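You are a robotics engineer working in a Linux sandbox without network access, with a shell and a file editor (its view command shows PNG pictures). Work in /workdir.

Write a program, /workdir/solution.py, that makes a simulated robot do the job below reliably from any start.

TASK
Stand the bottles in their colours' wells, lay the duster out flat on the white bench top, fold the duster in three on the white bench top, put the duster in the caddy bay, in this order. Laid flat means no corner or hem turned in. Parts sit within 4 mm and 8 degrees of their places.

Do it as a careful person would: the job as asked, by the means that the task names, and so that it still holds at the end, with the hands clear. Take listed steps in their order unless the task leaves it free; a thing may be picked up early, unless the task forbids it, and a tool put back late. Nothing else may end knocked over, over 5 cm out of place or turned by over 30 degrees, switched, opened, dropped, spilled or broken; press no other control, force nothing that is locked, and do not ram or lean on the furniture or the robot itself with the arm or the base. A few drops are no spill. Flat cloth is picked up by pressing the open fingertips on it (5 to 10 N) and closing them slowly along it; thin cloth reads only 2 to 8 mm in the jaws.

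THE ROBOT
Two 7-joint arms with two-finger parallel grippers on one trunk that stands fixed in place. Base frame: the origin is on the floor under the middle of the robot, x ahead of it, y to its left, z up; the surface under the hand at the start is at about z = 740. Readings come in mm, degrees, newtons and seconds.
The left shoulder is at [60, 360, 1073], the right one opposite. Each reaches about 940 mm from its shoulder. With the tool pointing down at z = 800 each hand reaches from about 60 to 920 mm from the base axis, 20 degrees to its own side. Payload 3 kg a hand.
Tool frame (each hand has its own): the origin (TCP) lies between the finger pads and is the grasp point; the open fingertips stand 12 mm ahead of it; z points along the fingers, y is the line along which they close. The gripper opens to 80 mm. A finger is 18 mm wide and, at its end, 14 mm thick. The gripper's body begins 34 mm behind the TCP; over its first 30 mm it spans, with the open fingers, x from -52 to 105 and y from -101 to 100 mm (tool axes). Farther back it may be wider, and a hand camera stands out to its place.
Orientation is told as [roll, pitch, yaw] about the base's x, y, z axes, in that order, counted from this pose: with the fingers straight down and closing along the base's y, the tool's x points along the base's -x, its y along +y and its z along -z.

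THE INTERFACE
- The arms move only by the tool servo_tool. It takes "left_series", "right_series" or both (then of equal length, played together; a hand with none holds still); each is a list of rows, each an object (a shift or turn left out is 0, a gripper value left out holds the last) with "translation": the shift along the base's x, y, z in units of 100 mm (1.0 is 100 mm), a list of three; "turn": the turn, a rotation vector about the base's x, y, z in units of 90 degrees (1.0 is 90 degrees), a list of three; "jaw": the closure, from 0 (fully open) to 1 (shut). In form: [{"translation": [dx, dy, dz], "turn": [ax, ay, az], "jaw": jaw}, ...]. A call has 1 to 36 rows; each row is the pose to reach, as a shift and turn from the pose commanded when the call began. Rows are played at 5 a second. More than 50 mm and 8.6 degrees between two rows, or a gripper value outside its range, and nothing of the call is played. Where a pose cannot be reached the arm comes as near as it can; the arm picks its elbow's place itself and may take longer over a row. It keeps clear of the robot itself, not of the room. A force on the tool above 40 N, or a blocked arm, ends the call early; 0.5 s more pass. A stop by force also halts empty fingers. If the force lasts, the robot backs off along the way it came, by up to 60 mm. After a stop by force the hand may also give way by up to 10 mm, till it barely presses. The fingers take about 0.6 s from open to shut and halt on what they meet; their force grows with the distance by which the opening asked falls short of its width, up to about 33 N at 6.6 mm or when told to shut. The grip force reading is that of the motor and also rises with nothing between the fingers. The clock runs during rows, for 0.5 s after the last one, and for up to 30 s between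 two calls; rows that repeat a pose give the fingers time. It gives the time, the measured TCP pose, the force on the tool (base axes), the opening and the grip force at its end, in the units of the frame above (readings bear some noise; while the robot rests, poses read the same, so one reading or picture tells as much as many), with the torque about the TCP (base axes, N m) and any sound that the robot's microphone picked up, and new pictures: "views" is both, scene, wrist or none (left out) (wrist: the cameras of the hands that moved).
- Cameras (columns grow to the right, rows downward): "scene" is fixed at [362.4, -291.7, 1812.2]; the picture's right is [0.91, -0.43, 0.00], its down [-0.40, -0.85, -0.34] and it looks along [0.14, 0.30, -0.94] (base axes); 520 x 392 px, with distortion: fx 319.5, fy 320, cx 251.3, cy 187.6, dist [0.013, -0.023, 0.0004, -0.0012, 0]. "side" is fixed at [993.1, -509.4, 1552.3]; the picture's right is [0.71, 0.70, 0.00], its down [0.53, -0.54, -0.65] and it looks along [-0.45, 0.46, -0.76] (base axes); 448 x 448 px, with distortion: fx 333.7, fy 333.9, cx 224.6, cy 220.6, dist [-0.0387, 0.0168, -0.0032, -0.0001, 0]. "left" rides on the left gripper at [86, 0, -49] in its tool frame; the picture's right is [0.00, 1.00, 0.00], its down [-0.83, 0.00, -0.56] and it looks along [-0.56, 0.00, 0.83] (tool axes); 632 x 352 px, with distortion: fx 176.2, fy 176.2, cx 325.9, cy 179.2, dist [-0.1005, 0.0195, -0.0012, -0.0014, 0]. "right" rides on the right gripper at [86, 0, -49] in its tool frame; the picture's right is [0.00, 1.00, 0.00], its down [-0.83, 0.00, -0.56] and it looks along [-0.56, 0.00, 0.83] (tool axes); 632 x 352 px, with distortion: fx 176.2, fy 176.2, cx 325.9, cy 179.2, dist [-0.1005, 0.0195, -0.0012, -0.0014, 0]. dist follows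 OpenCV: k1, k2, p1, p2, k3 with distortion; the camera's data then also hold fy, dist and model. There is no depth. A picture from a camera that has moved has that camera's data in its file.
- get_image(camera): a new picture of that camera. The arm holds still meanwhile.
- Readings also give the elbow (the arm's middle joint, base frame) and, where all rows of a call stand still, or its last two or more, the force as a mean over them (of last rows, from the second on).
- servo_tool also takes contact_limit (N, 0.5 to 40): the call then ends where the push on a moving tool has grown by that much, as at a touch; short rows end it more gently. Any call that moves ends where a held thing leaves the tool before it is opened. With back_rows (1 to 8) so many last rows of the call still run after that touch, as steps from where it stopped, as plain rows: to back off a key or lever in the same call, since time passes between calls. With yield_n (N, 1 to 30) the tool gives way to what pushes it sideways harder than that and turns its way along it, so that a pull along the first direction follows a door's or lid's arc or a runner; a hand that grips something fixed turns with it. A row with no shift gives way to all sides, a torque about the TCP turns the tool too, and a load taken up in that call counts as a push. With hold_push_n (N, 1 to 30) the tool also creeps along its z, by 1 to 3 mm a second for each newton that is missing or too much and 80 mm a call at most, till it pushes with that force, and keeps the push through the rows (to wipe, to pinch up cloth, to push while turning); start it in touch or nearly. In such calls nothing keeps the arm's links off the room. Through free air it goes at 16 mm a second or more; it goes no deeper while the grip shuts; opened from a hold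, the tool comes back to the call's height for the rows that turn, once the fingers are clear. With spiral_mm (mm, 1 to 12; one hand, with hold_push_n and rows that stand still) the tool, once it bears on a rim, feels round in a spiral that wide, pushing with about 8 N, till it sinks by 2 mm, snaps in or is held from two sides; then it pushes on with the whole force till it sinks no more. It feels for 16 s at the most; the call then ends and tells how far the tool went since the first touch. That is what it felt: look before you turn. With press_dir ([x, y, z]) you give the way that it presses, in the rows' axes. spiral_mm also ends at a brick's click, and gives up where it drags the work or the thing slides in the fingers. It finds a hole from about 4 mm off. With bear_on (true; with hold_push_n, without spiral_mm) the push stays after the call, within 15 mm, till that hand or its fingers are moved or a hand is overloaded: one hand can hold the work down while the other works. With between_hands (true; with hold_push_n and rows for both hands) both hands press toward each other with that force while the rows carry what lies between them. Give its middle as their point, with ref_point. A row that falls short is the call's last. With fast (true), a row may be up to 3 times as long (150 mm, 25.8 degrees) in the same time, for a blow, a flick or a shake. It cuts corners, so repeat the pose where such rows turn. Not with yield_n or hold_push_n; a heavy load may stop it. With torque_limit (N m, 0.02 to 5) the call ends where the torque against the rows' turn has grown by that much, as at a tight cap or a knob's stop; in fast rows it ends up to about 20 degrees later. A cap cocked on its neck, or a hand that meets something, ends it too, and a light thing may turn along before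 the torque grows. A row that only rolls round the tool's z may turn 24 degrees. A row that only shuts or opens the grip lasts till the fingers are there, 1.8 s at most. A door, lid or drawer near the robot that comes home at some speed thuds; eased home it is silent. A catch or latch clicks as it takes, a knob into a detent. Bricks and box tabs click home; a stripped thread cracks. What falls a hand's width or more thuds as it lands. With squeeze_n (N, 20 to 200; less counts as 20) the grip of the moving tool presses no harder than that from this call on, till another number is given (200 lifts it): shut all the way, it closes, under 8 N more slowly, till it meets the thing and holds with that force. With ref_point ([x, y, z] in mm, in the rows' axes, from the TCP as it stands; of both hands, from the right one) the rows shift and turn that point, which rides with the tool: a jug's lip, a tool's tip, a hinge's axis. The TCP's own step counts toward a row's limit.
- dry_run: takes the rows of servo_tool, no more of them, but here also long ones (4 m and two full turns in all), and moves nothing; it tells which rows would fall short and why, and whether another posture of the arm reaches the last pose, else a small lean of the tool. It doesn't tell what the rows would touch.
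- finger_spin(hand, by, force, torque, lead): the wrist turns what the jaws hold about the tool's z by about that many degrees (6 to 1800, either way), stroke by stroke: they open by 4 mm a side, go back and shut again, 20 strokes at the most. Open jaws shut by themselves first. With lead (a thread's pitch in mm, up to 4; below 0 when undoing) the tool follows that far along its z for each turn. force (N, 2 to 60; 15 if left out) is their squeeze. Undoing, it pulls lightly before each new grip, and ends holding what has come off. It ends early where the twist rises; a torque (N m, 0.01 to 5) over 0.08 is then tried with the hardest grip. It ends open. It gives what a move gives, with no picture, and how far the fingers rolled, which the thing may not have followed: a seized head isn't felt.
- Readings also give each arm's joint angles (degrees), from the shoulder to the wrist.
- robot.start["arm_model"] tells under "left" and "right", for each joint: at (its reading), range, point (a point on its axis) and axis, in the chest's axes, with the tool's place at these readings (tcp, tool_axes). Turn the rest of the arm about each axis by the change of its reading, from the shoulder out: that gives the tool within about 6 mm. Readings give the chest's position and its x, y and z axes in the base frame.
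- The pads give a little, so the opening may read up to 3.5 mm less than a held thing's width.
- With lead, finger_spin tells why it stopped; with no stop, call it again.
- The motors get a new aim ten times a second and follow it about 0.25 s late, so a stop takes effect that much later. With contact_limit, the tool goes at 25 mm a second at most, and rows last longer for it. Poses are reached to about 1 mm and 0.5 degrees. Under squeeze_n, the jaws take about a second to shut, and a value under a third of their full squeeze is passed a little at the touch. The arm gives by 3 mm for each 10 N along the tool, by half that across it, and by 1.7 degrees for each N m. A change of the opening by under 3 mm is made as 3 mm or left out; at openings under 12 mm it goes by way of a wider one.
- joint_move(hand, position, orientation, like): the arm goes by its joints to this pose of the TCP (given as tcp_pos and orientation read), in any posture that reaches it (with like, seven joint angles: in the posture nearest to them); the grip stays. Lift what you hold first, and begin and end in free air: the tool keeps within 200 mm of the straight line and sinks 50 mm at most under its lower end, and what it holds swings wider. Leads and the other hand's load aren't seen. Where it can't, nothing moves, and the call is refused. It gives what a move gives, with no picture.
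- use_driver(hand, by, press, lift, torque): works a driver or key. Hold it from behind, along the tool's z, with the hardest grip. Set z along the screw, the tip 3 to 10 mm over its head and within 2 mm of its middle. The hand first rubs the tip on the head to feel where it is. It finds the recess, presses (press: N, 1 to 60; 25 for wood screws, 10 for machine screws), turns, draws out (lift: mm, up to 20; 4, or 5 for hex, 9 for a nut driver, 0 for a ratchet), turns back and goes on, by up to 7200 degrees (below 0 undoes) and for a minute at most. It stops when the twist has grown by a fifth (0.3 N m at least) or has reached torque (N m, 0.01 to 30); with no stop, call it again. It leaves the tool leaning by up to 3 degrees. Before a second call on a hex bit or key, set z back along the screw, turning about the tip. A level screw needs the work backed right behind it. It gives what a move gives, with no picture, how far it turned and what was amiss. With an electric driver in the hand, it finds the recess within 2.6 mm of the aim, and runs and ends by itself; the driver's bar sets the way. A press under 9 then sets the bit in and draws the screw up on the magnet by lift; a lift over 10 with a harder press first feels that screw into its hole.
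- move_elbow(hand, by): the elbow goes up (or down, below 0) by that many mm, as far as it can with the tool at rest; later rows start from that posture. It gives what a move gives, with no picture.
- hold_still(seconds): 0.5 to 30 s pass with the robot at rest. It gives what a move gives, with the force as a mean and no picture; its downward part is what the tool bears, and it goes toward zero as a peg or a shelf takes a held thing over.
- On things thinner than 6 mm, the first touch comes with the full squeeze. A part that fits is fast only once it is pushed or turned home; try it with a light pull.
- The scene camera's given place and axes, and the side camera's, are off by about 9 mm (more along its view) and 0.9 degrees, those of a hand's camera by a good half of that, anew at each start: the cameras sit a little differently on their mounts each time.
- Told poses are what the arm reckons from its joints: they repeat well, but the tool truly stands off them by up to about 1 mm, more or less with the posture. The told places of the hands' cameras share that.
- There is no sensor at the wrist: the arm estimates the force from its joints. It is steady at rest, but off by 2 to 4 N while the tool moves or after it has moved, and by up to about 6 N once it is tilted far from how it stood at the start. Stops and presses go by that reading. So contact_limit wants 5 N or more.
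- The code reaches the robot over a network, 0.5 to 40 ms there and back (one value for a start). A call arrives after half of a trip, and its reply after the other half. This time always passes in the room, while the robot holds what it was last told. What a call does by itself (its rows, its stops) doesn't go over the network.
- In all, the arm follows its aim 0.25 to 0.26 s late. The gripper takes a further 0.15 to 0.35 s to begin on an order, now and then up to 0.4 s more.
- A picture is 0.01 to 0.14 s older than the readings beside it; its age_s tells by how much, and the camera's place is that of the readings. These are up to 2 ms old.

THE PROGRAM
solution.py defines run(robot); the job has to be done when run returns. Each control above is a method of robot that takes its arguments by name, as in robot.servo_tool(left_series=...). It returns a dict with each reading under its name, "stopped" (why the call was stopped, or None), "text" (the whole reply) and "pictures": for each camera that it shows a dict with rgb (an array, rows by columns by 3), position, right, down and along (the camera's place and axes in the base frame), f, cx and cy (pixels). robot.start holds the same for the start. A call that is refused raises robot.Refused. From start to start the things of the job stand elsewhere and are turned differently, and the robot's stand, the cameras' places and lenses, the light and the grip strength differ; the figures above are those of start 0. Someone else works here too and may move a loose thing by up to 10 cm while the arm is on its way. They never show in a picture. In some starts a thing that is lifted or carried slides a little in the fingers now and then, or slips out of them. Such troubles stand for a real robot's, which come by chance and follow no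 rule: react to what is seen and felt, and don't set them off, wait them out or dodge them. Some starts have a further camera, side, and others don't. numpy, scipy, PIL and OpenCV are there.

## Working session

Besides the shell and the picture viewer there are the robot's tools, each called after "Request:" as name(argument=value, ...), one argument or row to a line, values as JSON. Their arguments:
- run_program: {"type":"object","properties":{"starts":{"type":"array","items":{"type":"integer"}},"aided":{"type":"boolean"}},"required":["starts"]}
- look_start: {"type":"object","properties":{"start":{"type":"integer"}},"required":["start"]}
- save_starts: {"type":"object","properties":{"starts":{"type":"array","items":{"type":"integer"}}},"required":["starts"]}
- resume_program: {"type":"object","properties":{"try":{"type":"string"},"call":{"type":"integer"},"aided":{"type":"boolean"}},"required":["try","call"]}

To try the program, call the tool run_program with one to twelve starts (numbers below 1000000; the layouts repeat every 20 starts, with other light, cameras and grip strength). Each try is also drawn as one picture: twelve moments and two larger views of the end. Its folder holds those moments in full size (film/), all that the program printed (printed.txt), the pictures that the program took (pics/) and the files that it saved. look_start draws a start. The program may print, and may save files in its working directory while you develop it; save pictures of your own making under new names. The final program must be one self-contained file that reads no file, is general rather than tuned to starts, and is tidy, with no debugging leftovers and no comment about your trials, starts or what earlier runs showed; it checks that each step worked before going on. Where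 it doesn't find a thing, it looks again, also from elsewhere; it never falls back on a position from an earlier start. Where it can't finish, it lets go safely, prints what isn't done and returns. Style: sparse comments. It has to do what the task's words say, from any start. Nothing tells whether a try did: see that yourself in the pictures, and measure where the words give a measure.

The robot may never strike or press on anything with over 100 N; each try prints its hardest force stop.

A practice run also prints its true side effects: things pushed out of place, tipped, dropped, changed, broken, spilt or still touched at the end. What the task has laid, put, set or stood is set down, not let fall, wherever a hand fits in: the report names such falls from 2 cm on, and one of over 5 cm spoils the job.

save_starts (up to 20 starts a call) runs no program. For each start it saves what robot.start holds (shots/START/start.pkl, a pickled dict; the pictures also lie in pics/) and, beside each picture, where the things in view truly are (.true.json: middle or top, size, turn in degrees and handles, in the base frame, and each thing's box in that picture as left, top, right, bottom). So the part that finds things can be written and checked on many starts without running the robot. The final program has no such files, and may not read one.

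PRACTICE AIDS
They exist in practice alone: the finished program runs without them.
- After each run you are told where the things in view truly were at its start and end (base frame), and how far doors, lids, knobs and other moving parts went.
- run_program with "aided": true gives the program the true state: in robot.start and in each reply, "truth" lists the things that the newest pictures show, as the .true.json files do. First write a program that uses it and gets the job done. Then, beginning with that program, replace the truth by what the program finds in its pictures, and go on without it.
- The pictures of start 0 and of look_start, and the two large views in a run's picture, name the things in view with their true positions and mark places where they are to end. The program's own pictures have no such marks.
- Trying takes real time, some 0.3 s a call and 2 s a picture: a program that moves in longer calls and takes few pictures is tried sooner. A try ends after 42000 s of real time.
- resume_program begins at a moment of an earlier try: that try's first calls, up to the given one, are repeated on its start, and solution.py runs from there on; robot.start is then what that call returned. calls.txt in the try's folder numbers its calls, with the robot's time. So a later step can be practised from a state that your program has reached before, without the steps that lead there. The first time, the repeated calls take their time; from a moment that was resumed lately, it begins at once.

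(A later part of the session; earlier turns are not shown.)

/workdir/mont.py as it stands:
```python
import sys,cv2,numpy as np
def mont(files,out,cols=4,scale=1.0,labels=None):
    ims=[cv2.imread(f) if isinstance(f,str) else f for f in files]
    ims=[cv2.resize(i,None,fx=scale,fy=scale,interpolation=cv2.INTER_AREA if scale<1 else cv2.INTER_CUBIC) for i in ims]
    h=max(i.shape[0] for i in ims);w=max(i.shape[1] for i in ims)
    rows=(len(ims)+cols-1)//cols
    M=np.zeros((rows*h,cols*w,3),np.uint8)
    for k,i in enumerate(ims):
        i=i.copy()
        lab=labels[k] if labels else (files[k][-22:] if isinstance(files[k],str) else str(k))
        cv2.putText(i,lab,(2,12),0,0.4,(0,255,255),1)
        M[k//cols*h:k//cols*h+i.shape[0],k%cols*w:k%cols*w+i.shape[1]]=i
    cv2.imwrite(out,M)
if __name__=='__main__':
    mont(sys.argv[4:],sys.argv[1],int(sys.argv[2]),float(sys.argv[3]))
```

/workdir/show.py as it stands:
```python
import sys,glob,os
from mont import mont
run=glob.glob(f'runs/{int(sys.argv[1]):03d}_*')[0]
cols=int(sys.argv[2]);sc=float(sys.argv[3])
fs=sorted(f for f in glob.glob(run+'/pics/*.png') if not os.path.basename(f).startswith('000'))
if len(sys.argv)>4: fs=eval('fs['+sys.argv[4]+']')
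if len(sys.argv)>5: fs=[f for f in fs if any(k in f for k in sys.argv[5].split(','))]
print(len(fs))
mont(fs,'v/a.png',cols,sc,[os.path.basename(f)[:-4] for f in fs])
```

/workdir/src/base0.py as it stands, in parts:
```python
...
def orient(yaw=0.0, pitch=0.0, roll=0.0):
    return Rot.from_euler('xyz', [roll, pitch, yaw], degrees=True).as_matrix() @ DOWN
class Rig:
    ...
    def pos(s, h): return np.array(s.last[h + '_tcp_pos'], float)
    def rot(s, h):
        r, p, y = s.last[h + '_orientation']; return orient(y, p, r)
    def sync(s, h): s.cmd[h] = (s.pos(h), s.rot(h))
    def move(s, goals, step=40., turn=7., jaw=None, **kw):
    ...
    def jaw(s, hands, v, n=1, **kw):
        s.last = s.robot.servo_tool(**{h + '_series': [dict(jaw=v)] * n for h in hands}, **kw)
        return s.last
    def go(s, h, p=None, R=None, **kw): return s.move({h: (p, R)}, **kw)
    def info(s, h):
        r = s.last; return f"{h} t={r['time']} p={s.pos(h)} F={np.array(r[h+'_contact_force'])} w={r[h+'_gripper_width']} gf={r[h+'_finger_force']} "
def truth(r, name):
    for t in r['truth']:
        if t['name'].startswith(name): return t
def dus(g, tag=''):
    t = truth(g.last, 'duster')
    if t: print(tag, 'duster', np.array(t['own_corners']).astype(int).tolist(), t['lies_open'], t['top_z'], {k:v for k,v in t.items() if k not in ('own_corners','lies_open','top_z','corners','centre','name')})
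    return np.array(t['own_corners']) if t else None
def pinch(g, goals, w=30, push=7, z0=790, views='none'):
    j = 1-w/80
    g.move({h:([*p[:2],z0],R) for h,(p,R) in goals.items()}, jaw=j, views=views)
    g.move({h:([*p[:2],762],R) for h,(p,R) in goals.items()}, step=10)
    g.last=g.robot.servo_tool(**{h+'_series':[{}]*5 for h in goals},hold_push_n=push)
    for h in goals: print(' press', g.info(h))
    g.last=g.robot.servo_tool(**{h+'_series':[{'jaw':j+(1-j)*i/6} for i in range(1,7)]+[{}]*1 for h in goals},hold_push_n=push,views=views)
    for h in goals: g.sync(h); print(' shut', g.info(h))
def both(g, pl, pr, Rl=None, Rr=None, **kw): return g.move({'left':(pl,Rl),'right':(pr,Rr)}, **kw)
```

View /workdir/v/a.png

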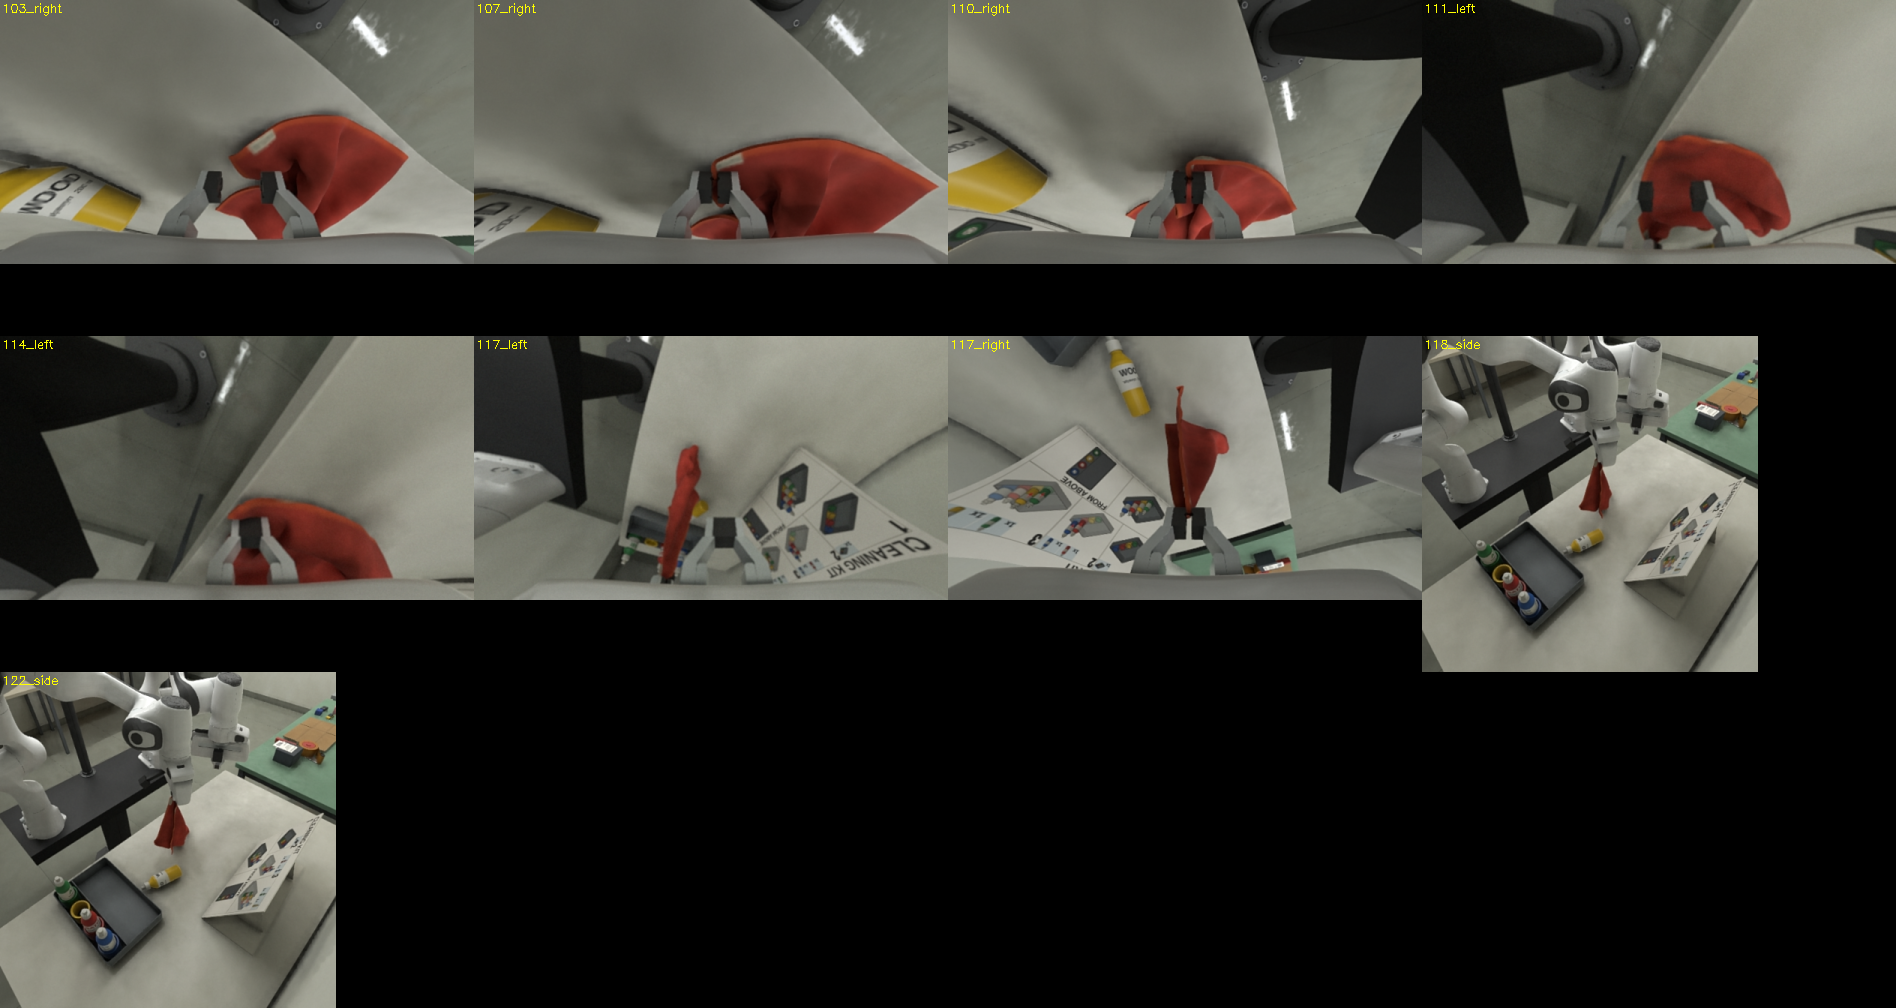

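```bash
cd /workdir; python3 - <<'E'
s=open('src/base0.py').read()
s=s.replace("[{'jaw':j+(1-j)*i/6} for i in range(1,7)]+[{}]*1","[{'jaw':1-o/80} for o in np.arange(w-6,12,-6)]+[{'jaw':1}]*2")
open('src/base0.py','w').write(s)
E
cat src/base0.py > solution.py; cat >> solution.py <<'E'
def run(robot):
    g = Rig(robot); t0=time.time()
    C = dus(g)
    both(g,[420,250,900],[480,-100,900],orient(-90),orient(30))
    pinch(g,{'right':(C[2][:2]+[-8,10],orient(30))}); dus(g)
    g.go('right',[465,-40,780],step=10)
    g.go('right',[530,-70,780],orient(60),step=10,views='wrist'); C=dus(g); robot.get_image(camera='left')
    m=np.array(truth(g.last,'duster')['centre'][:2]); d=m-C[3][:2]; d/=np.linalg.norm(d); a=np.degrees(np.arctan2(d[1],d[0])); print(a)
    pinch(g,{'left':(C[3][:2]+d*27,orient(a))},views='wrist'); dus(g)
    both(g,g.pos('left')+[0,0,40],g.pos('right')+[0,0,20],step=10,views='wrist'); dus(g)
    both(g,[560,150,1040],[560,-40,1040],orient(-60),orient(60),step=20,views='wrist'); dus(g); robot.get_image(camera='side')
    for d in (205,220):
        both(g,[560,55+d/2,1040],[560,55-d/2,1040],step=3); print(g.info('left'),g.info('right')); dus(g)
    robot.get_image(camera='side')
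    print(time.time()-t0)
E
```

```text
(no output)
```

Request:
resume_program(
  try="003_start0",
  call=77,
  aided=true,
)

```text
start 0: the program ran to its end; ended at 176 s after 18 calls; force stops 0; side effects: hk duster is still touched; picture: runs/006_start0/film.png
truly, at the start (base frame, mm): glass cleaner bottle middle [425.0, 234.0, 818.0], turned 104.0 degrees; bath cleaner bottle middle [735.0, 175.0, 818.0], turned -12.0 degrees; wood polish bottle middle [765.0, 369.0, 818.0], turned 138.0 degrees; air freshener bottle middle [607.0, 210.0, 818.0], turned 55.0 degrees; duster middle [498.0, 61.0, 756.0], its own corners [[530.0, 73.0, 742.0], [598.0, -12.0, 742.0], [473.0, -46.0, 751.0], [394.0, 107.0, 746.0]], 44% lying open; white bench top top [745.0, -100.0, 740.0], turned -90.0 degrees; caddy bay top [575.0, -363.0, 744.0], turned -90.0 degrees; caddy middle [575.0, -400.0, 767.0], turned -90.0 degrees; caddy leaflet middle [902.0, 17.0, 873.0], turned -85.0 degrees
truly, at the end (base frame, mm): glass cleaner bottle middle [689.0, -474.0, 822.0], turned 101.0 degrees; bath cleaner bottle middle [612.0, -475.0, 822.0], turned -9.0 degrees; wood polish bottle middle [629.0, -198.0, 764.0], turned 164.0 degrees; air freshener bottle middle [460.0, -475.0, 822.0], turned 56.0 degrees; duster middle [548.0, -43.0, 854.0], its own corners [[540.0, 5.0, 742.0], [608.0, -98.0, 783.0], [561.0, -55.0, 1023.0], [538.0, -127.0, 825.0]], 14% lying open; white bench top top [745.0, -100.0, 740.0], turned -90.0 degrees; caddy bay top [575.0, -363.0, 744.0], turned -90.0 degrees; caddy leaflet middle [902.0, 17.0, 873.0], turned -85.0 degrees
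 duster [[530, 73, 742], [598, -12, 742], [473, -46, 751], [394, 107, 746]] 0.44 790.0 {}
 press right t=146.5 p=[465.6 -36.1 755.7] F=[1.8 1.9 6.8] w=29.6 gf=0.2 
 shut right t=153.5 p=[465.8 -35.9 755.7] F=[0.9 3.4 7.1] w=2.6 gf=28.7 
 duster [[530, 73, 742], [598, -12, 742], [468, -37, 741], [393, 106, 746]] 0.45 790.0 {}
 duster [[529, 66, 742], [624, 11, 742], [531, -71, 763], [377, 56, 742]] 0.49 789.0 {}
-7.2840236544168615
 press left t=162.2 p=[404.5  53.2 756.9] F=[-0.2 -0.4  1.4] w=30.4 gf=0.0 
 shut left t=169.2 p=[405.   52.4 755. ] F=[ 0.4 -0.8  7.2] w=0.0 gf=6.3 
 duster [[528, 66, 742], [624, 11, 742], [531, -70, 763], [372, 56, 742]] 0.43 789.0 {}
 duster [[529, 64, 742], [628, 15, 742], [529, -71, 780], [370, 51, 742]] 0.47 789.0 {}
 duster [[535, 16, 742], [609, -86, 784], [561, -41, 1023], [534, -107, 824]] 0.14 1030.0 {}
left t=175.3 p=[ 559.   158.  1037.7] F=[-0.3 -0.6 -0.1] w=0.0 gf=6.1  right t=175.3 p=[ 559.   -47.5 1037.4] F=[0.  1.2 0.4] w=2.4 gf=27.7 
 duster [[537, 11, 742], [611, -89, 784], [561, -47, 1023], [534, -111, 823]] 0.14 1030.0 {}
left t=176.4 p=[ 559.5  165.1 1037.6] F=[-0.4  0.   1.2] w=0.0 gf=6.2  right t=176.4 p=[ 558.5  -55.4 1037.4] F=[0.3 1.9 0.3] w=2.4 gf=28.2 
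 duster [[540, 5, 742], [608, -98, 783], [561, -55, 1023], [538, -127, 825]] 0.14 1030.0 {}
94.65287804603577
```

```bash
cd /workdir; python3 show.py 6 4 0.75 2:
```

```text
10
```

View /workdir/v/a.png

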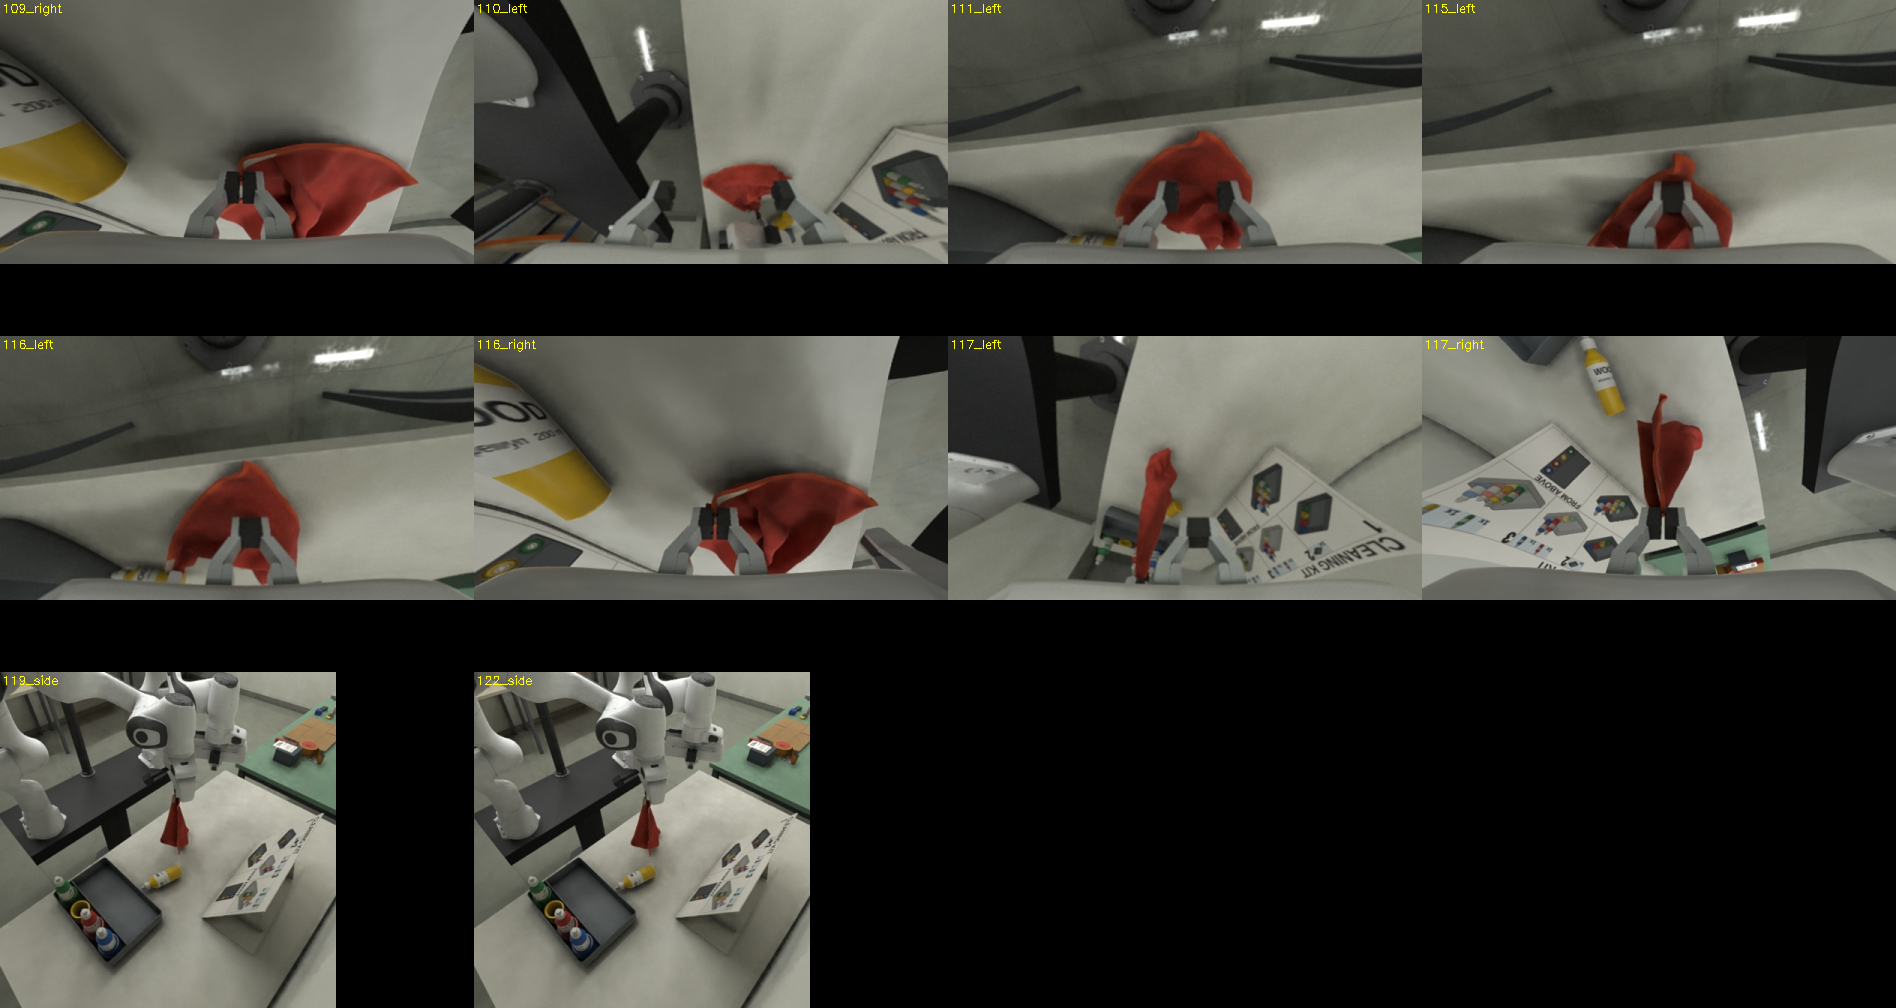

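```bash
cd /workdir; cat >> src/base0.py <<'E'
def pinch(g, goals, w=30, push=8, z0=785, views='none', mode='steps', sq=None):
    j = 1-w/80
    g.move({h:([*p[:2],z0],R) for h,(p,R) in goals.items()}, jaw=j, views=views)
    g.move({h:([*p[:2],759],R) for h,(p,R) in goals.items()}, step=10)
    for k in range(3):
        g.last=g.robot.servo_tool(**{h+'_series':[{}]*5 for h in goals},hold_push_n=push)
        if all(g.last[h+'_contact_force'][2]>push-2 for h in goals): break
    for h in goals: print(' press',k, g.info(h))
    rows=[{'jaw':1-o/80} for o in np.arange(w-6,12,-6)]+[{'jaw':1}]*2 if mode=='steps' else [{'jaw':1}]*2
    g.last=g.robot.servo_tool(**{h+'_series':rows for h in goals},hold_push_n=push,views=views,**({'squeeze_n':sq} if sq else {}))
    for h in goals: g.sync(h); print(' shut', g.info(h))
    return all(g.last[h+'_gripper_width']>0.8 for h in goals)
E
cat src/base0.py > solution.py; cat >> solution.py <<'E'
def run(robot):
    g = Rig(robot); t0=time.time()
    C = dus(g)
    both(g,[420,250,900],[480,-100,900],orient(-90),orient(30))
    pinch(g,{'right':(C[2][:2]+[-8,10],orient(30))},mode='direct'); dus(g)
    g.go('right',[465,-40,780],step=10)
    g.go('right',[590,-60,790],orient(60),step=10); C=dus(g)
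    for w,ins in ((30,27),(40,35),(50,40)):
        m=np.array(truth(g.last,'duster')['centre'][:2]); d=m-C[3][:2]; d/=np.linalg.norm(d); a=np.degrees(np.arctan2(d[1],d[0])); print(a)
        ok=pinch(g,{'left':(C[3][:2]+d*ins,orient(a))},w=w,views='wrist',mode='direct'); C=dus(g)
        if ok: break
        g.go('left',g.pos('left')+[0,0,30]); C=dus(g)
    both(g,g.pos('left')+[0,0,40],g.pos('right')+[0,0,20],step=10,views='wrist'); dus(g)
    both(g,[560,150,1040],[560,-40,1040],orient(-60),orient(60),step=20,views='wrist'); dus(g); robot.get_image(camera='side')
    for d in (205,220):
        both(g,[560,55+d/2,1040],[560,55-d/2,1040],step=3); print(g.info('left'),g.info('right')); dus(g)
    robot.get_image(camera='side')
    print(time.time()-t0)
E
```

```text
(no output)
```

Request:
resume_program(
  try="003_start0",
  call=77,
  aided=true,
)

```text
start 0: the program ran to its end; ended at 177 s after 18 calls; force stops 0; side effects: hk duster is still touched; picture: runs/007_start0/film.png
truly, at the start (base frame, mm): glass cleaner bottle middle [425.0, 234.0, 818.0], turned 104.0 degrees; bath cleaner bottle middle [735.0, 175.0, 818.0], turned -12.0 degrees; wood polish bottle middle [765.0, 369.0, 818.0], turned 138.0 degrees; air freshener bottle middle [607.0, 210.0, 818.0], turned 55.0 degrees; duster middle [498.0, 61.0, 756.0], its own corners [[530.0, 73.0, 742.0], [598.0, -12.0, 742.0], [473.0, -46.0, 751.0], [394.0, 107.0, 746.0]], 44% lying open; white bench top top [745.0, -100.0, 740.0], turned -90.0 degrees; caddy bay top [575.0, -363.0, 744.0], turned -90.0 degrees; caddy middle [575.0, -400.0, 767.0], turned -90.0 degrees; caddy leaflet middle [902.0, 17.0, 873.0], turned -85.0 degrees
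truly, at the end (base frame, mm): glass cleaner bottle middle [689.0, -474.0, 822.0], turned 101.0 degrees; bath cleaner bottle middle [612.0, -475.0, 822.0], turned -9.0 degrees; wood polish bottle middle [629.0, -198.0, 764.0], turned 164.0 degrees; air freshener bottle middle [460.0, -475.0, 822.0], turned 56.0 degrees; duster middle [551.0, -43.0, 854.0], its own corners [[546.0, 5.0, 742.0], [604.0, -105.0, 783.0], [562.0, -56.0, 1023.0], [533.0, -120.0, 826.0]], 14% lying open; white bench top top [745.0, -100.0, 740.0], turned -90.0 degrees; caddy bay top [575.0, -363.0, 744.0], turned -90.0 degrees; caddy leaflet middle [902.0, 17.0, 873.0], turned -85.0 degrees
 duster [[530, 73, 742], [598, -12, 742], [473, -46, 751], [394, 107, 746]] 0.44 790.0 {}
 press 0 right t=146.5 p=[465.5 -35.9 755.7] F=[1.5 1.1 8.1] w=29.6 gf=0.1 
 shut right t=152.2 p=[465.7 -35.1 755.5] F=[1.  2.  8.4] w=3.6 gf=9.3 
 duster [[530, 73, 742], [598, -12, 742], [468, -36, 741], [393, 106, 746]] 0.45 790.0 {}
 duster [[539, 59, 742], [646, 40, 742], [591, -61, 773], [407, 6, 742]] 0.47 789.0 {}
10.954062643398334
 press 1 left t=164.0 p=[434.2  23.8 754.4] F=[-2.   1.8  9.4] w=29.9 gf=0.5 
 shut left t=169.7 p=[434.5  23.8 754.6] F=[-0.2  2.2  7.8] w=1.4 gf=0.9 
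 duster [[539, 58, 742], [646, 40, 742], [591, -61, 773], [407, 2, 745]] 0.43 789.0 {}
 duster [[539, 57, 742], [648, 44, 742], [590, -62, 790], [406, -8, 742]] 0.47 797.0 {}
 duster [[544, 17, 742], [602, -96, 783], [562, -41, 1022], [523, -100, 825]] 0.14 1029.0 {}
left t=176.2 p=[ 559.1  158.  1036.7] F=[-0.3 -0.5  1. ] w=0.0 gf=25.7  right t=176.2 p=[ 559.2  -48.9 1037.7] F=[ 0.3  1.5 -0.5] w=3.3 gf=8.7 
 duster [[545, 12, 742], [608, -97, 784], [562, -48, 1023], [529, -102, 824]] 0.14 1030.0 {}
left t=177.3 p=[ 558.8  165.9 1036.9] F=[ 1.1 -0.7  0. ] w=0.0 gf=25.5  right t=177.3 p=[ 559.5  -56.2 1037.5] F=[ 0.9  0.6 -0.2] w=3.3 gf=8.6 
 duster [[546, 5, 742], [604, -105, 783], [562, -56, 1023], [533, -120, 826]] 0.14 1030.0 {}
100.61195468902588
```

```bash
cd /workdir; python3 show.py 7 4 0.75 2:
```

```text
8
```

View /workdir/v/a.png

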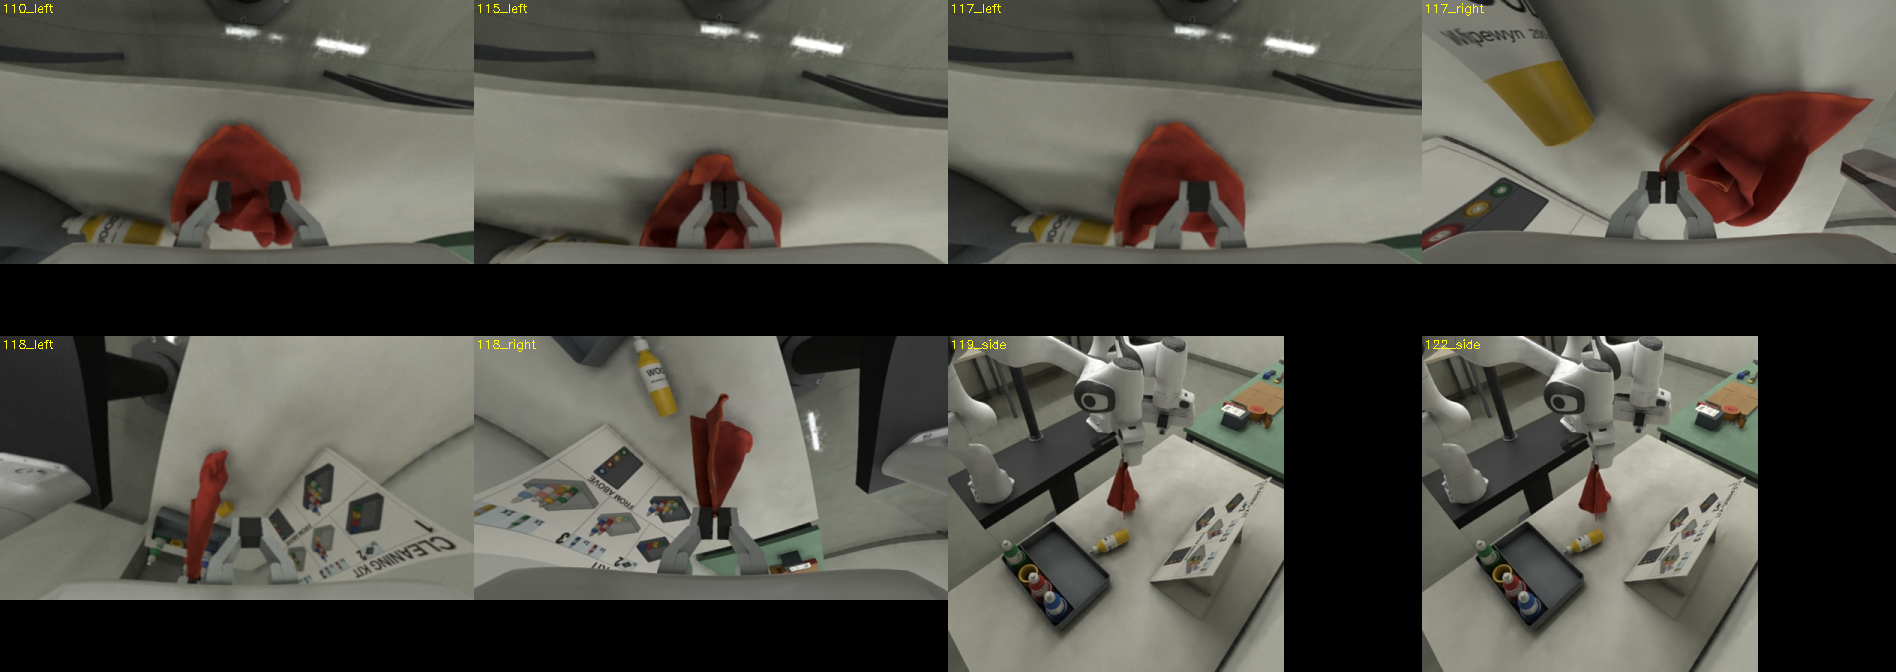

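```bash
cd /workdir; cat >> src/base0.py <<'E'
def pinch(g, goals, w=30, push=8, z0=785, views='none', mode='plain', sq=None, lift=25, dw=6):
    j = 1-w/80
    g.move({h:([*p[:2],z0],R) for h,(p,R) in goals.items()}, jaw=j)
    g.move({h:([*p[:2],759],R) for h,(p,R) in goals.items()}, step=10)
    for k in range(3):
        g.last=g.robot.servo_tool(**{h+'_series':[{}]*5 for h in goals},hold_push_n=push)
        if all(g.last[h+'_contact_force'][2]>push-2 for h in goals): break
    for h in goals: 
        print(' press',k, g.info(h))
        if views!='none': g.robot.get_image(camera=h)
    rows=[{'jaw':1-o/80} for o in np.arange(w-dw,13,-dw)]+[{'jaw':1}]*2
    g.last=g.robot.servo_tool(**{h+'_series':rows for h in goals},views=views,**({'squeeze_n':sq} if sq else {}),**({'hold_push_n':push} if mode=='hold' else {}))
    for h in goals: g.sync(h); print(' shut', g.info(h))
    g.move({h:(g.pos(h)+[0,0,lift],None) for h in goals},step=8,views=views)
    for h in goals: print(' lift', g.info(h))
    return all(g.last[h+'_gripper_width']>0.8 for h in goals)
E
cat src/base0.py > solution.py; cat >> solution.py <<'E'
def run(robot):
    g = Rig(robot); t0=time.time()
    C = dus(g)
    for w,ins,da in ((40,22,90),(55,32,90),(50,40,0),(70,50,0)):
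        m=np.array(truth(g.last,'duster')['centre'][:2]); d=m-C[3][:2]; d/=np.linalg.norm(d); a=np.degrees(np.arctan2(d[1],d[0])); print(a)
        ok=pinch(g,{'left':(C[3][:2]+d*ins,orient(a-da))},w=w,views='wrist'); C=dus(g)
        if ok: break
    both(g,[560,150,1040],[560,-40,1040],orient(-60),orient(60),step=20,views='wrist'); dus(g); robot.get_image(camera='side')
    for d in (205,220):
        both(g,[560,55+d/2,1040],[560,55-d/2,1040],step=3); print(g.info('left'),g.info('right')); dus(g)
    robot.get_image(camera='side')
    print(time.time()-t0)
E
cat runs/007_start0/calls.txt | tail -20 | tr '\n' ';'
```

```text
76 138.6 s servo_tool;77 139.5 s servo_tool;78 142.6 s servo_tool;79 143.9 s servo_tool;80 145.0 s servo_tool;81 146.5 s servo_tool;82 152.2 s servo_tool;83 153.3 s servo_tool;84 156.4 s servo_tool;85 159.9 s servo_tool;86 161.0 s servo_tool;87 162.5 s servo_tool;88 164.0 s servo_tool;89 169.7 s servo_tool;90 171.0 s servo_tool;91 175.1 s servo_tool;92 175.1 s get_image;93 176.2 s servo_tool;94 177.3 s servo_tool;95 177.3 s get_image;
```

Request:
resume_program(
  try="007_start0",
  call=84,
  aided=true,
)

```text
start 0: the program ran to its end; ended at 172 s after 11 calls; force stops 0; side effects: hk duster is still touched; picture: runs/008_start0/film.png
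truly, at the start (base frame, mm): glass cleaner bottle middle [425.0, 234.0, 818.0], turned 104.0 degrees; bath cleaner bottle middle [735.0, 175.0, 818.0], turned -12.0 degrees; wood polish bottle middle [765.0, 369.0, 818.0], turned 138.0 degrees; air freshener bottle middle [607.0, 210.0, 818.0], turned 55.0 degrees; duster middle [498.0, 61.0, 756.0], its own corners [[530.0, 73.0, 742.0], [598.0, -12.0, 742.0], [473.0, -46.0, 751.0], [394.0, 107.0, 746.0]], 44% lying open; white bench top top [745.0, -100.0, 740.0], turned -90.0 degrees; caddy bay top [575.0, -363.0, 744.0], turned -90.0 degrees; caddy middle [575.0, -400.0, 767.0], turned -90.0 degrees; caddy leaflet middle [902.0, 17.0, 873.0], turned -85.0 degrees
truly, at the end (base frame, mm): glass cleaner bottle middle [689.0, -474.0, 822.0], turned 101.0 degrees; bath cleaner bottle middle [612.0, -475.0, 822.0], turned -9.0 degrees; wood polish bottle middle [629.0, -198.0, 764.0], turned 164.0 degrees; air freshener bottle middle [460.0, -475.0, 822.0], turned 56.0 degrees; duster middle [551.0, 86.0, 939.0], its own corners [[531.0, 213.0, 835.0], [546.0, 2.0, 796.0], [561.0, -47.0, 1027.0], [556.0, 141.0, 1022.0]], 12% lying open; white bench top top [745.0, -100.0, 740.0], turned -90.0 degrees; caddy bay top [575.0, -363.0, 744.0], turned -90.0 degrees; caddy leaflet middle [902.0, 17.0, 873.0], turned -85.0 degrees
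 duster [[539, 59, 742], [646, 40, 742], [591, -61, 773], [407, 6, 742]] 0.47 789.0 {}
10.954062643398334
 press 0 left t=161.0 p=[428.8  21.6 755.4] F=[0.6 0.6 8.1] w=40.0 gf=0.1 
 shut left t=164.5 p=[428.8  21.2 755.3] F=[-1.4  1.   7.4] w=3.9 gf=33.5 
 lift left t=165.8 p=[428.   21.9 777.3] F=[0.2 0.3 0.5] w=3.7 gf=32.9 
 duster [[539, 58, 742], [646, 42, 742], [591, -61, 773], [428, 8, 752]] 0.46 788.0 {}
 duster [[542, 220, 837], [565, 9, 781], [562, -38, 1026], [557, 133, 1020]] 0.12 1044.0 {}
left t=170.9 p=[ 559.2  156.  1038.6] F=[-1.2 -7.8  1.3] w=3.9 gf=33.2  right t=170.9 p=[ 560.1  -44.8 1041.2] F=[ 1.   7.4 -0.7] w=3.6 gf=10.2 
 duster [[518, 213, 837], [563, 7, 789], [562, -44, 1027], [557, 138, 1021]] 0.11 1043.0 {}
left t=172.0 p=[ 558.8  159.6 1038.5] F=[ -0.8 -15.2   0.8] w=3.9 gf=32.8  right t=172.0 p=[ 558.5  -48.1 1041.3] F=[ 1.9 16.1 -0.1] w=3.9 gf=10.2 
 duster [[531, 213, 835], [546, 2, 796], [561, -47, 1027], [556, 141, 1022]] 0.12 1041.0 {}
52.80939197540283
```

```bash
cd /workdir; python3 show.py 8 4 0.75
```

```text
7
```

View /workdir/v/a.png

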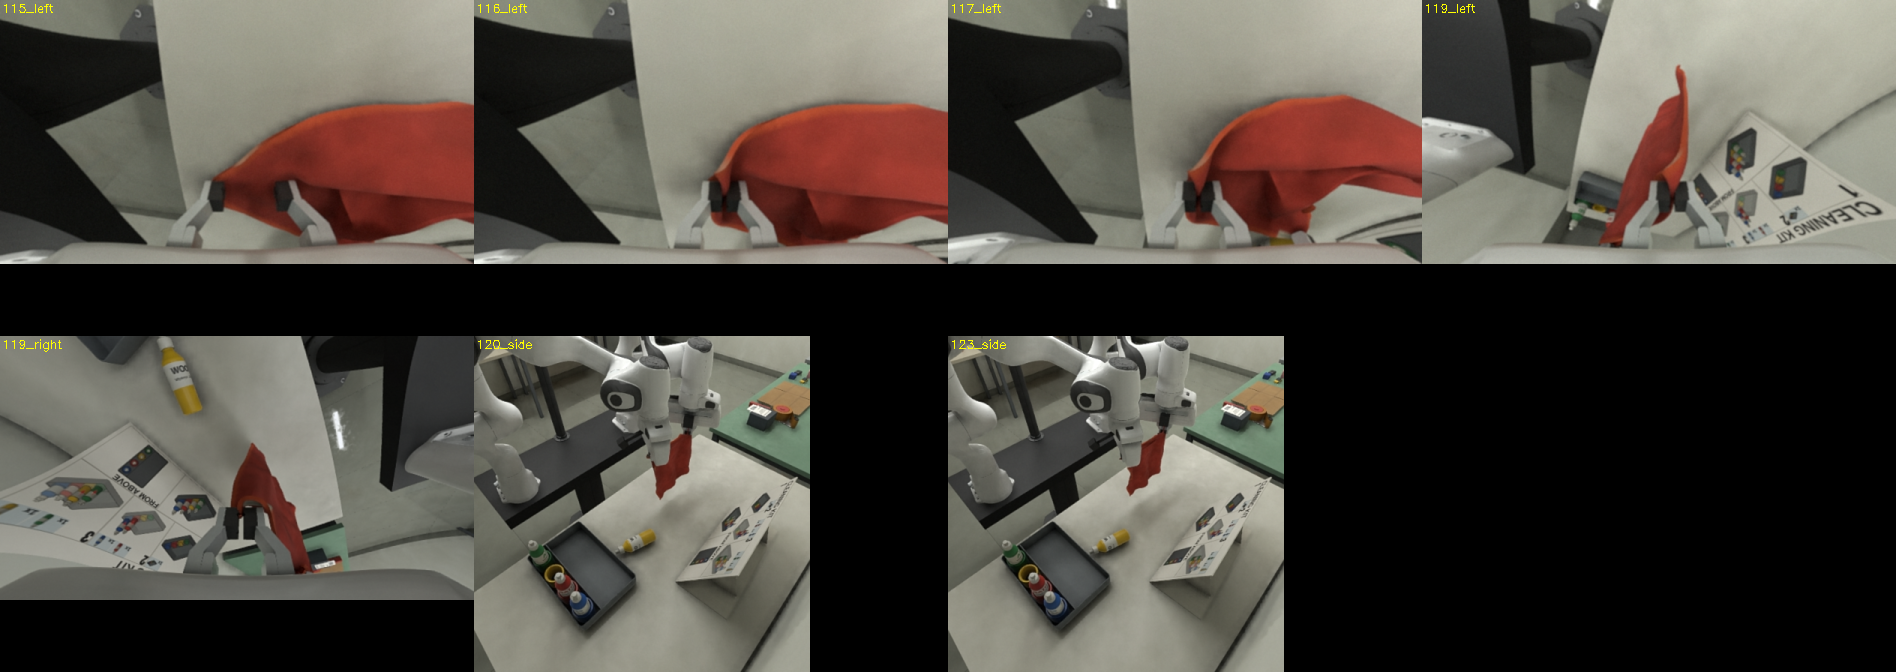

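```bash
cd /workdir; cat runs/008_start0/calls.txt | tail -8 | tr '\n' ';'
cat src/base0.py > solution.py; cat >> solution.py <<'E'
def run(robot):
    g = Rig(robot); t0=time.time()
    C = dus(g)
    yc=100; d=196
    P=lambda x,z,d=d:([x,yc+d/2,z],[x,yc-d/2,z])
    both(g,*P(730,1010),orient(-55),orient(55),step=20); dus(g)
    both(g,*P(700,960),step=15); dus(g)
    both(g,*P(530,790),step=15); dus(g); robot.get_image(camera='side')
    both(g,*P(450,762),step=15,views='wrist'); dus(g); print(g.info('left'),g.info('right'))
    g.jaw(['left','right'],0.4,2,views='wrist'); dus(g)
    both(g,*P(450,820),step=15); dus(g)
    both(g,[500,400,950],[620,100,950],orient(0),orient(0,25),jaw=0,views='both'); dus(g)
    print(time.time()-t0)
E
```

```text
88 161.0 s get_image;89 164.5 s servo_tool;90 165.8 s servo_tool;91 169.7 s servo_tool;92 169.8 s get_image;93 170.9 s servo_tool;94 172.0 s servo_tool;95 172.0 s get_image;
```

Request:
resume_program(
  try="008_start0",
  call=91,
  aided=true,
)

```text
start 0: the program ran to its end; ended at 186 s after 8 calls; force stops 0; side effects: none; picture: runs/009_start0/film.png
truly, at the start (base frame, mm): glass cleaner bottle middle [425.0, 234.0, 818.0], turned 104.0 degrees; bath cleaner bottle middle [735.0, 175.0, 818.0], turned -12.0 degrees; wood polish bottle middle [765.0, 369.0, 818.0], turned 138.0 degrees; air freshener bottle middle [607.0, 210.0, 818.0], turned 55.0 degrees; duster middle [498.0, 61.0, 756.0], its own corners [[530.0, 73.0, 742.0], [598.0, -12.0, 742.0], [473.0, -46.0, 751.0], [394.0, 107.0, 746.0]], 44% lying open; white bench top top [745.0, -100.0, 740.0], turned -90.0 degrees; caddy bay top [575.0, -363.0, 744.0], turned -90.0 degrees; caddy middle [575.0, -400.0, 767.0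], turned -90.0 degrees; caddy leaflet middle [902.0, 17.0, 873.0], turned -85.0 degrees
truly, at the end (base frame, mm): glass cleaner bottle middle [689.0, -474.0, 822.0], turned 101.0 degrees; bath cleaner bottle middle [612.0, -475.0, 822.0], turned -9.0 degrees; wood polish bottle middle [629.0, -198.0, 764.0], turned 164.0 degrees; air freshener bottle middle [460.0, -475.0, 822.0], turned 56.0 degrees; duster middle [531.0, 135.0, 744.0], its own corners [[624.0, 284.0, 750.0], [676.0, 49.0, 742.0], [434.0, -5.0, 744.0], [441.0, 174.0, 746.0]], 84% lying open; white bench top top [745.0, -100.0, 740.0], turned -90.0 degrees; caddy bay top [575.0, -363.0, 744.0], turned -90.0 degrees; caddy leaflet middle [902.0, 17.0, 873.0], turned -85.0 degrees
 duster [[542, 220, 837], [565, 9, 781], [562, -38, 1026], [557, 133, 1020]] 0.12 1044.0 {}
 duster [[705, 259, 808], [749, 55, 755], [732, 4, 996], [729, 179, 992]] 0.13 1016.0 {}
 duster [[650, 256, 762], [724, 53, 742], [702, 4, 946], [700, 179, 942]] 0.15 967.0 {}
 duster [[674, 273, 749], [724, 53, 742], [533, 3, 777], [529, 179, 771]] 0.7 796.0 {}
 duster [[624, 282, 750], [676, 49, 742], [454, 4, 749], [450, 180, 749]] 0.82 768.0 {}
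left t=179.1 p=[450.5 197.2 762.8] F=[-0.2 -5.7  2.3] w=3.7 gf=33.1  right t=179.1 p=[451.6   3.2 763. ] F=[3.2 6.8 0.9] w=3.6 gf=9.4 
 duster [[624, 284, 750], [676, 49, 742], [433, -5, 744], [437, 172, 742]] 0.85 765.0 {}
 duster [[624, 284, 750], [676, 49, 742], [434, -5, 744], [441, 174, 746]] 0.84 765.0 {}
 duster [[624, 284, 750], [676, 49, 742], [434, -5, 744], [441, 174, 746]] 0.84 765.0 {}
43.55253219604492
```

```bash
cd /workdir; python3 show.py 9 4 0.75 2:
```

```text
8
```

View /workdir/v/a.png

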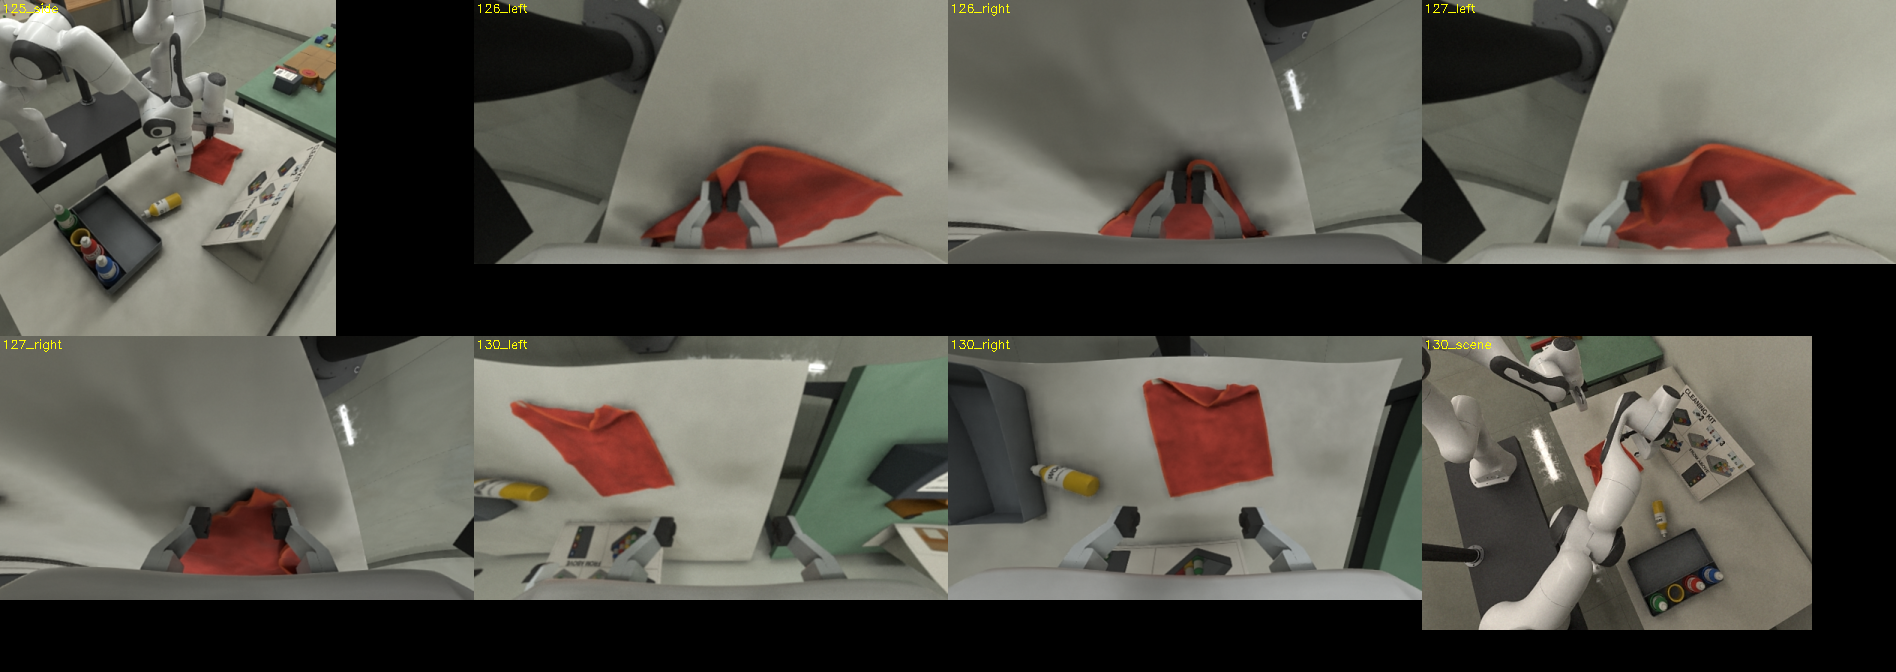

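```bash
cd /workdir; cat runs/009_start0/calls.txt | tail -1
cat >> src/base0.py <<'E'
def unit(v): v=np.array(v,float); return v/np.linalg.norm(v)
def ang(v): return np.degrees(np.arctan2(v[1],v[0]))
def rel(g,h,P): return (np.array(P)-g.pos(h))@g.rot(h)
E
cat src/base0.py > solution.py; cat >> solution.py <<'E'
def run(robot):
    g = Rig(robot); t0=time.time()
    C = dus(g); h='right'
    for w,o in ((40,5),(40,-4),(28,4),(28,-4),(52,8)):
        e=unit(C[0][:2]-C[1][:2]); n=np.array([-e[1],e[0]])
        p=C[1][:2]+e*15+n*(o+w/2)
        print('---',w,o)
        ok=pinch(g,{h:(p,orient(ang(e)))},w=w,lift=40); C=dus(g); print(rel(g,h,C[1])); robot.get_image(camera=h)
        g.go(h,[*p,758],step=10)
        g.jaw([h],1-(w+10)/80,2)
        g.go(h,[*p,800],step=10,views='wrist'); C=dus(g)
    print(time.time()-t0)
E
cat > crop.py <<'E'
import sys,glob,os,cv2,numpy as np
from mont import mont
run=glob.glob(f'runs/{int(sys.argv[1]):03d}_*')[0]
cols=int(sys.argv[2]);sc=float(sys.argv[3])
fs=sorted(f for f in glob.glob(run+'/pics/*.png') if not os.path.basename(f).startswith('000'))
fs=eval('fs['+sys.argv[4]+']')
fs=[f for f in fs if 'left' in f or 'right' in f]
b=eval(sys.argv[5]) if len(sys.argv)>5 else (200,140,450,320)
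mont([np.clip(cv2.imread(f)[b[1]:b[3],b[0]:b[2]]*1.3,0,255).astype(np.uint8) for f in fs],'v/a.png',cols,sc,[os.path.basename(f)[:-4] for f in fs])
E
```

```text
99 185.8 s servo_tool
```

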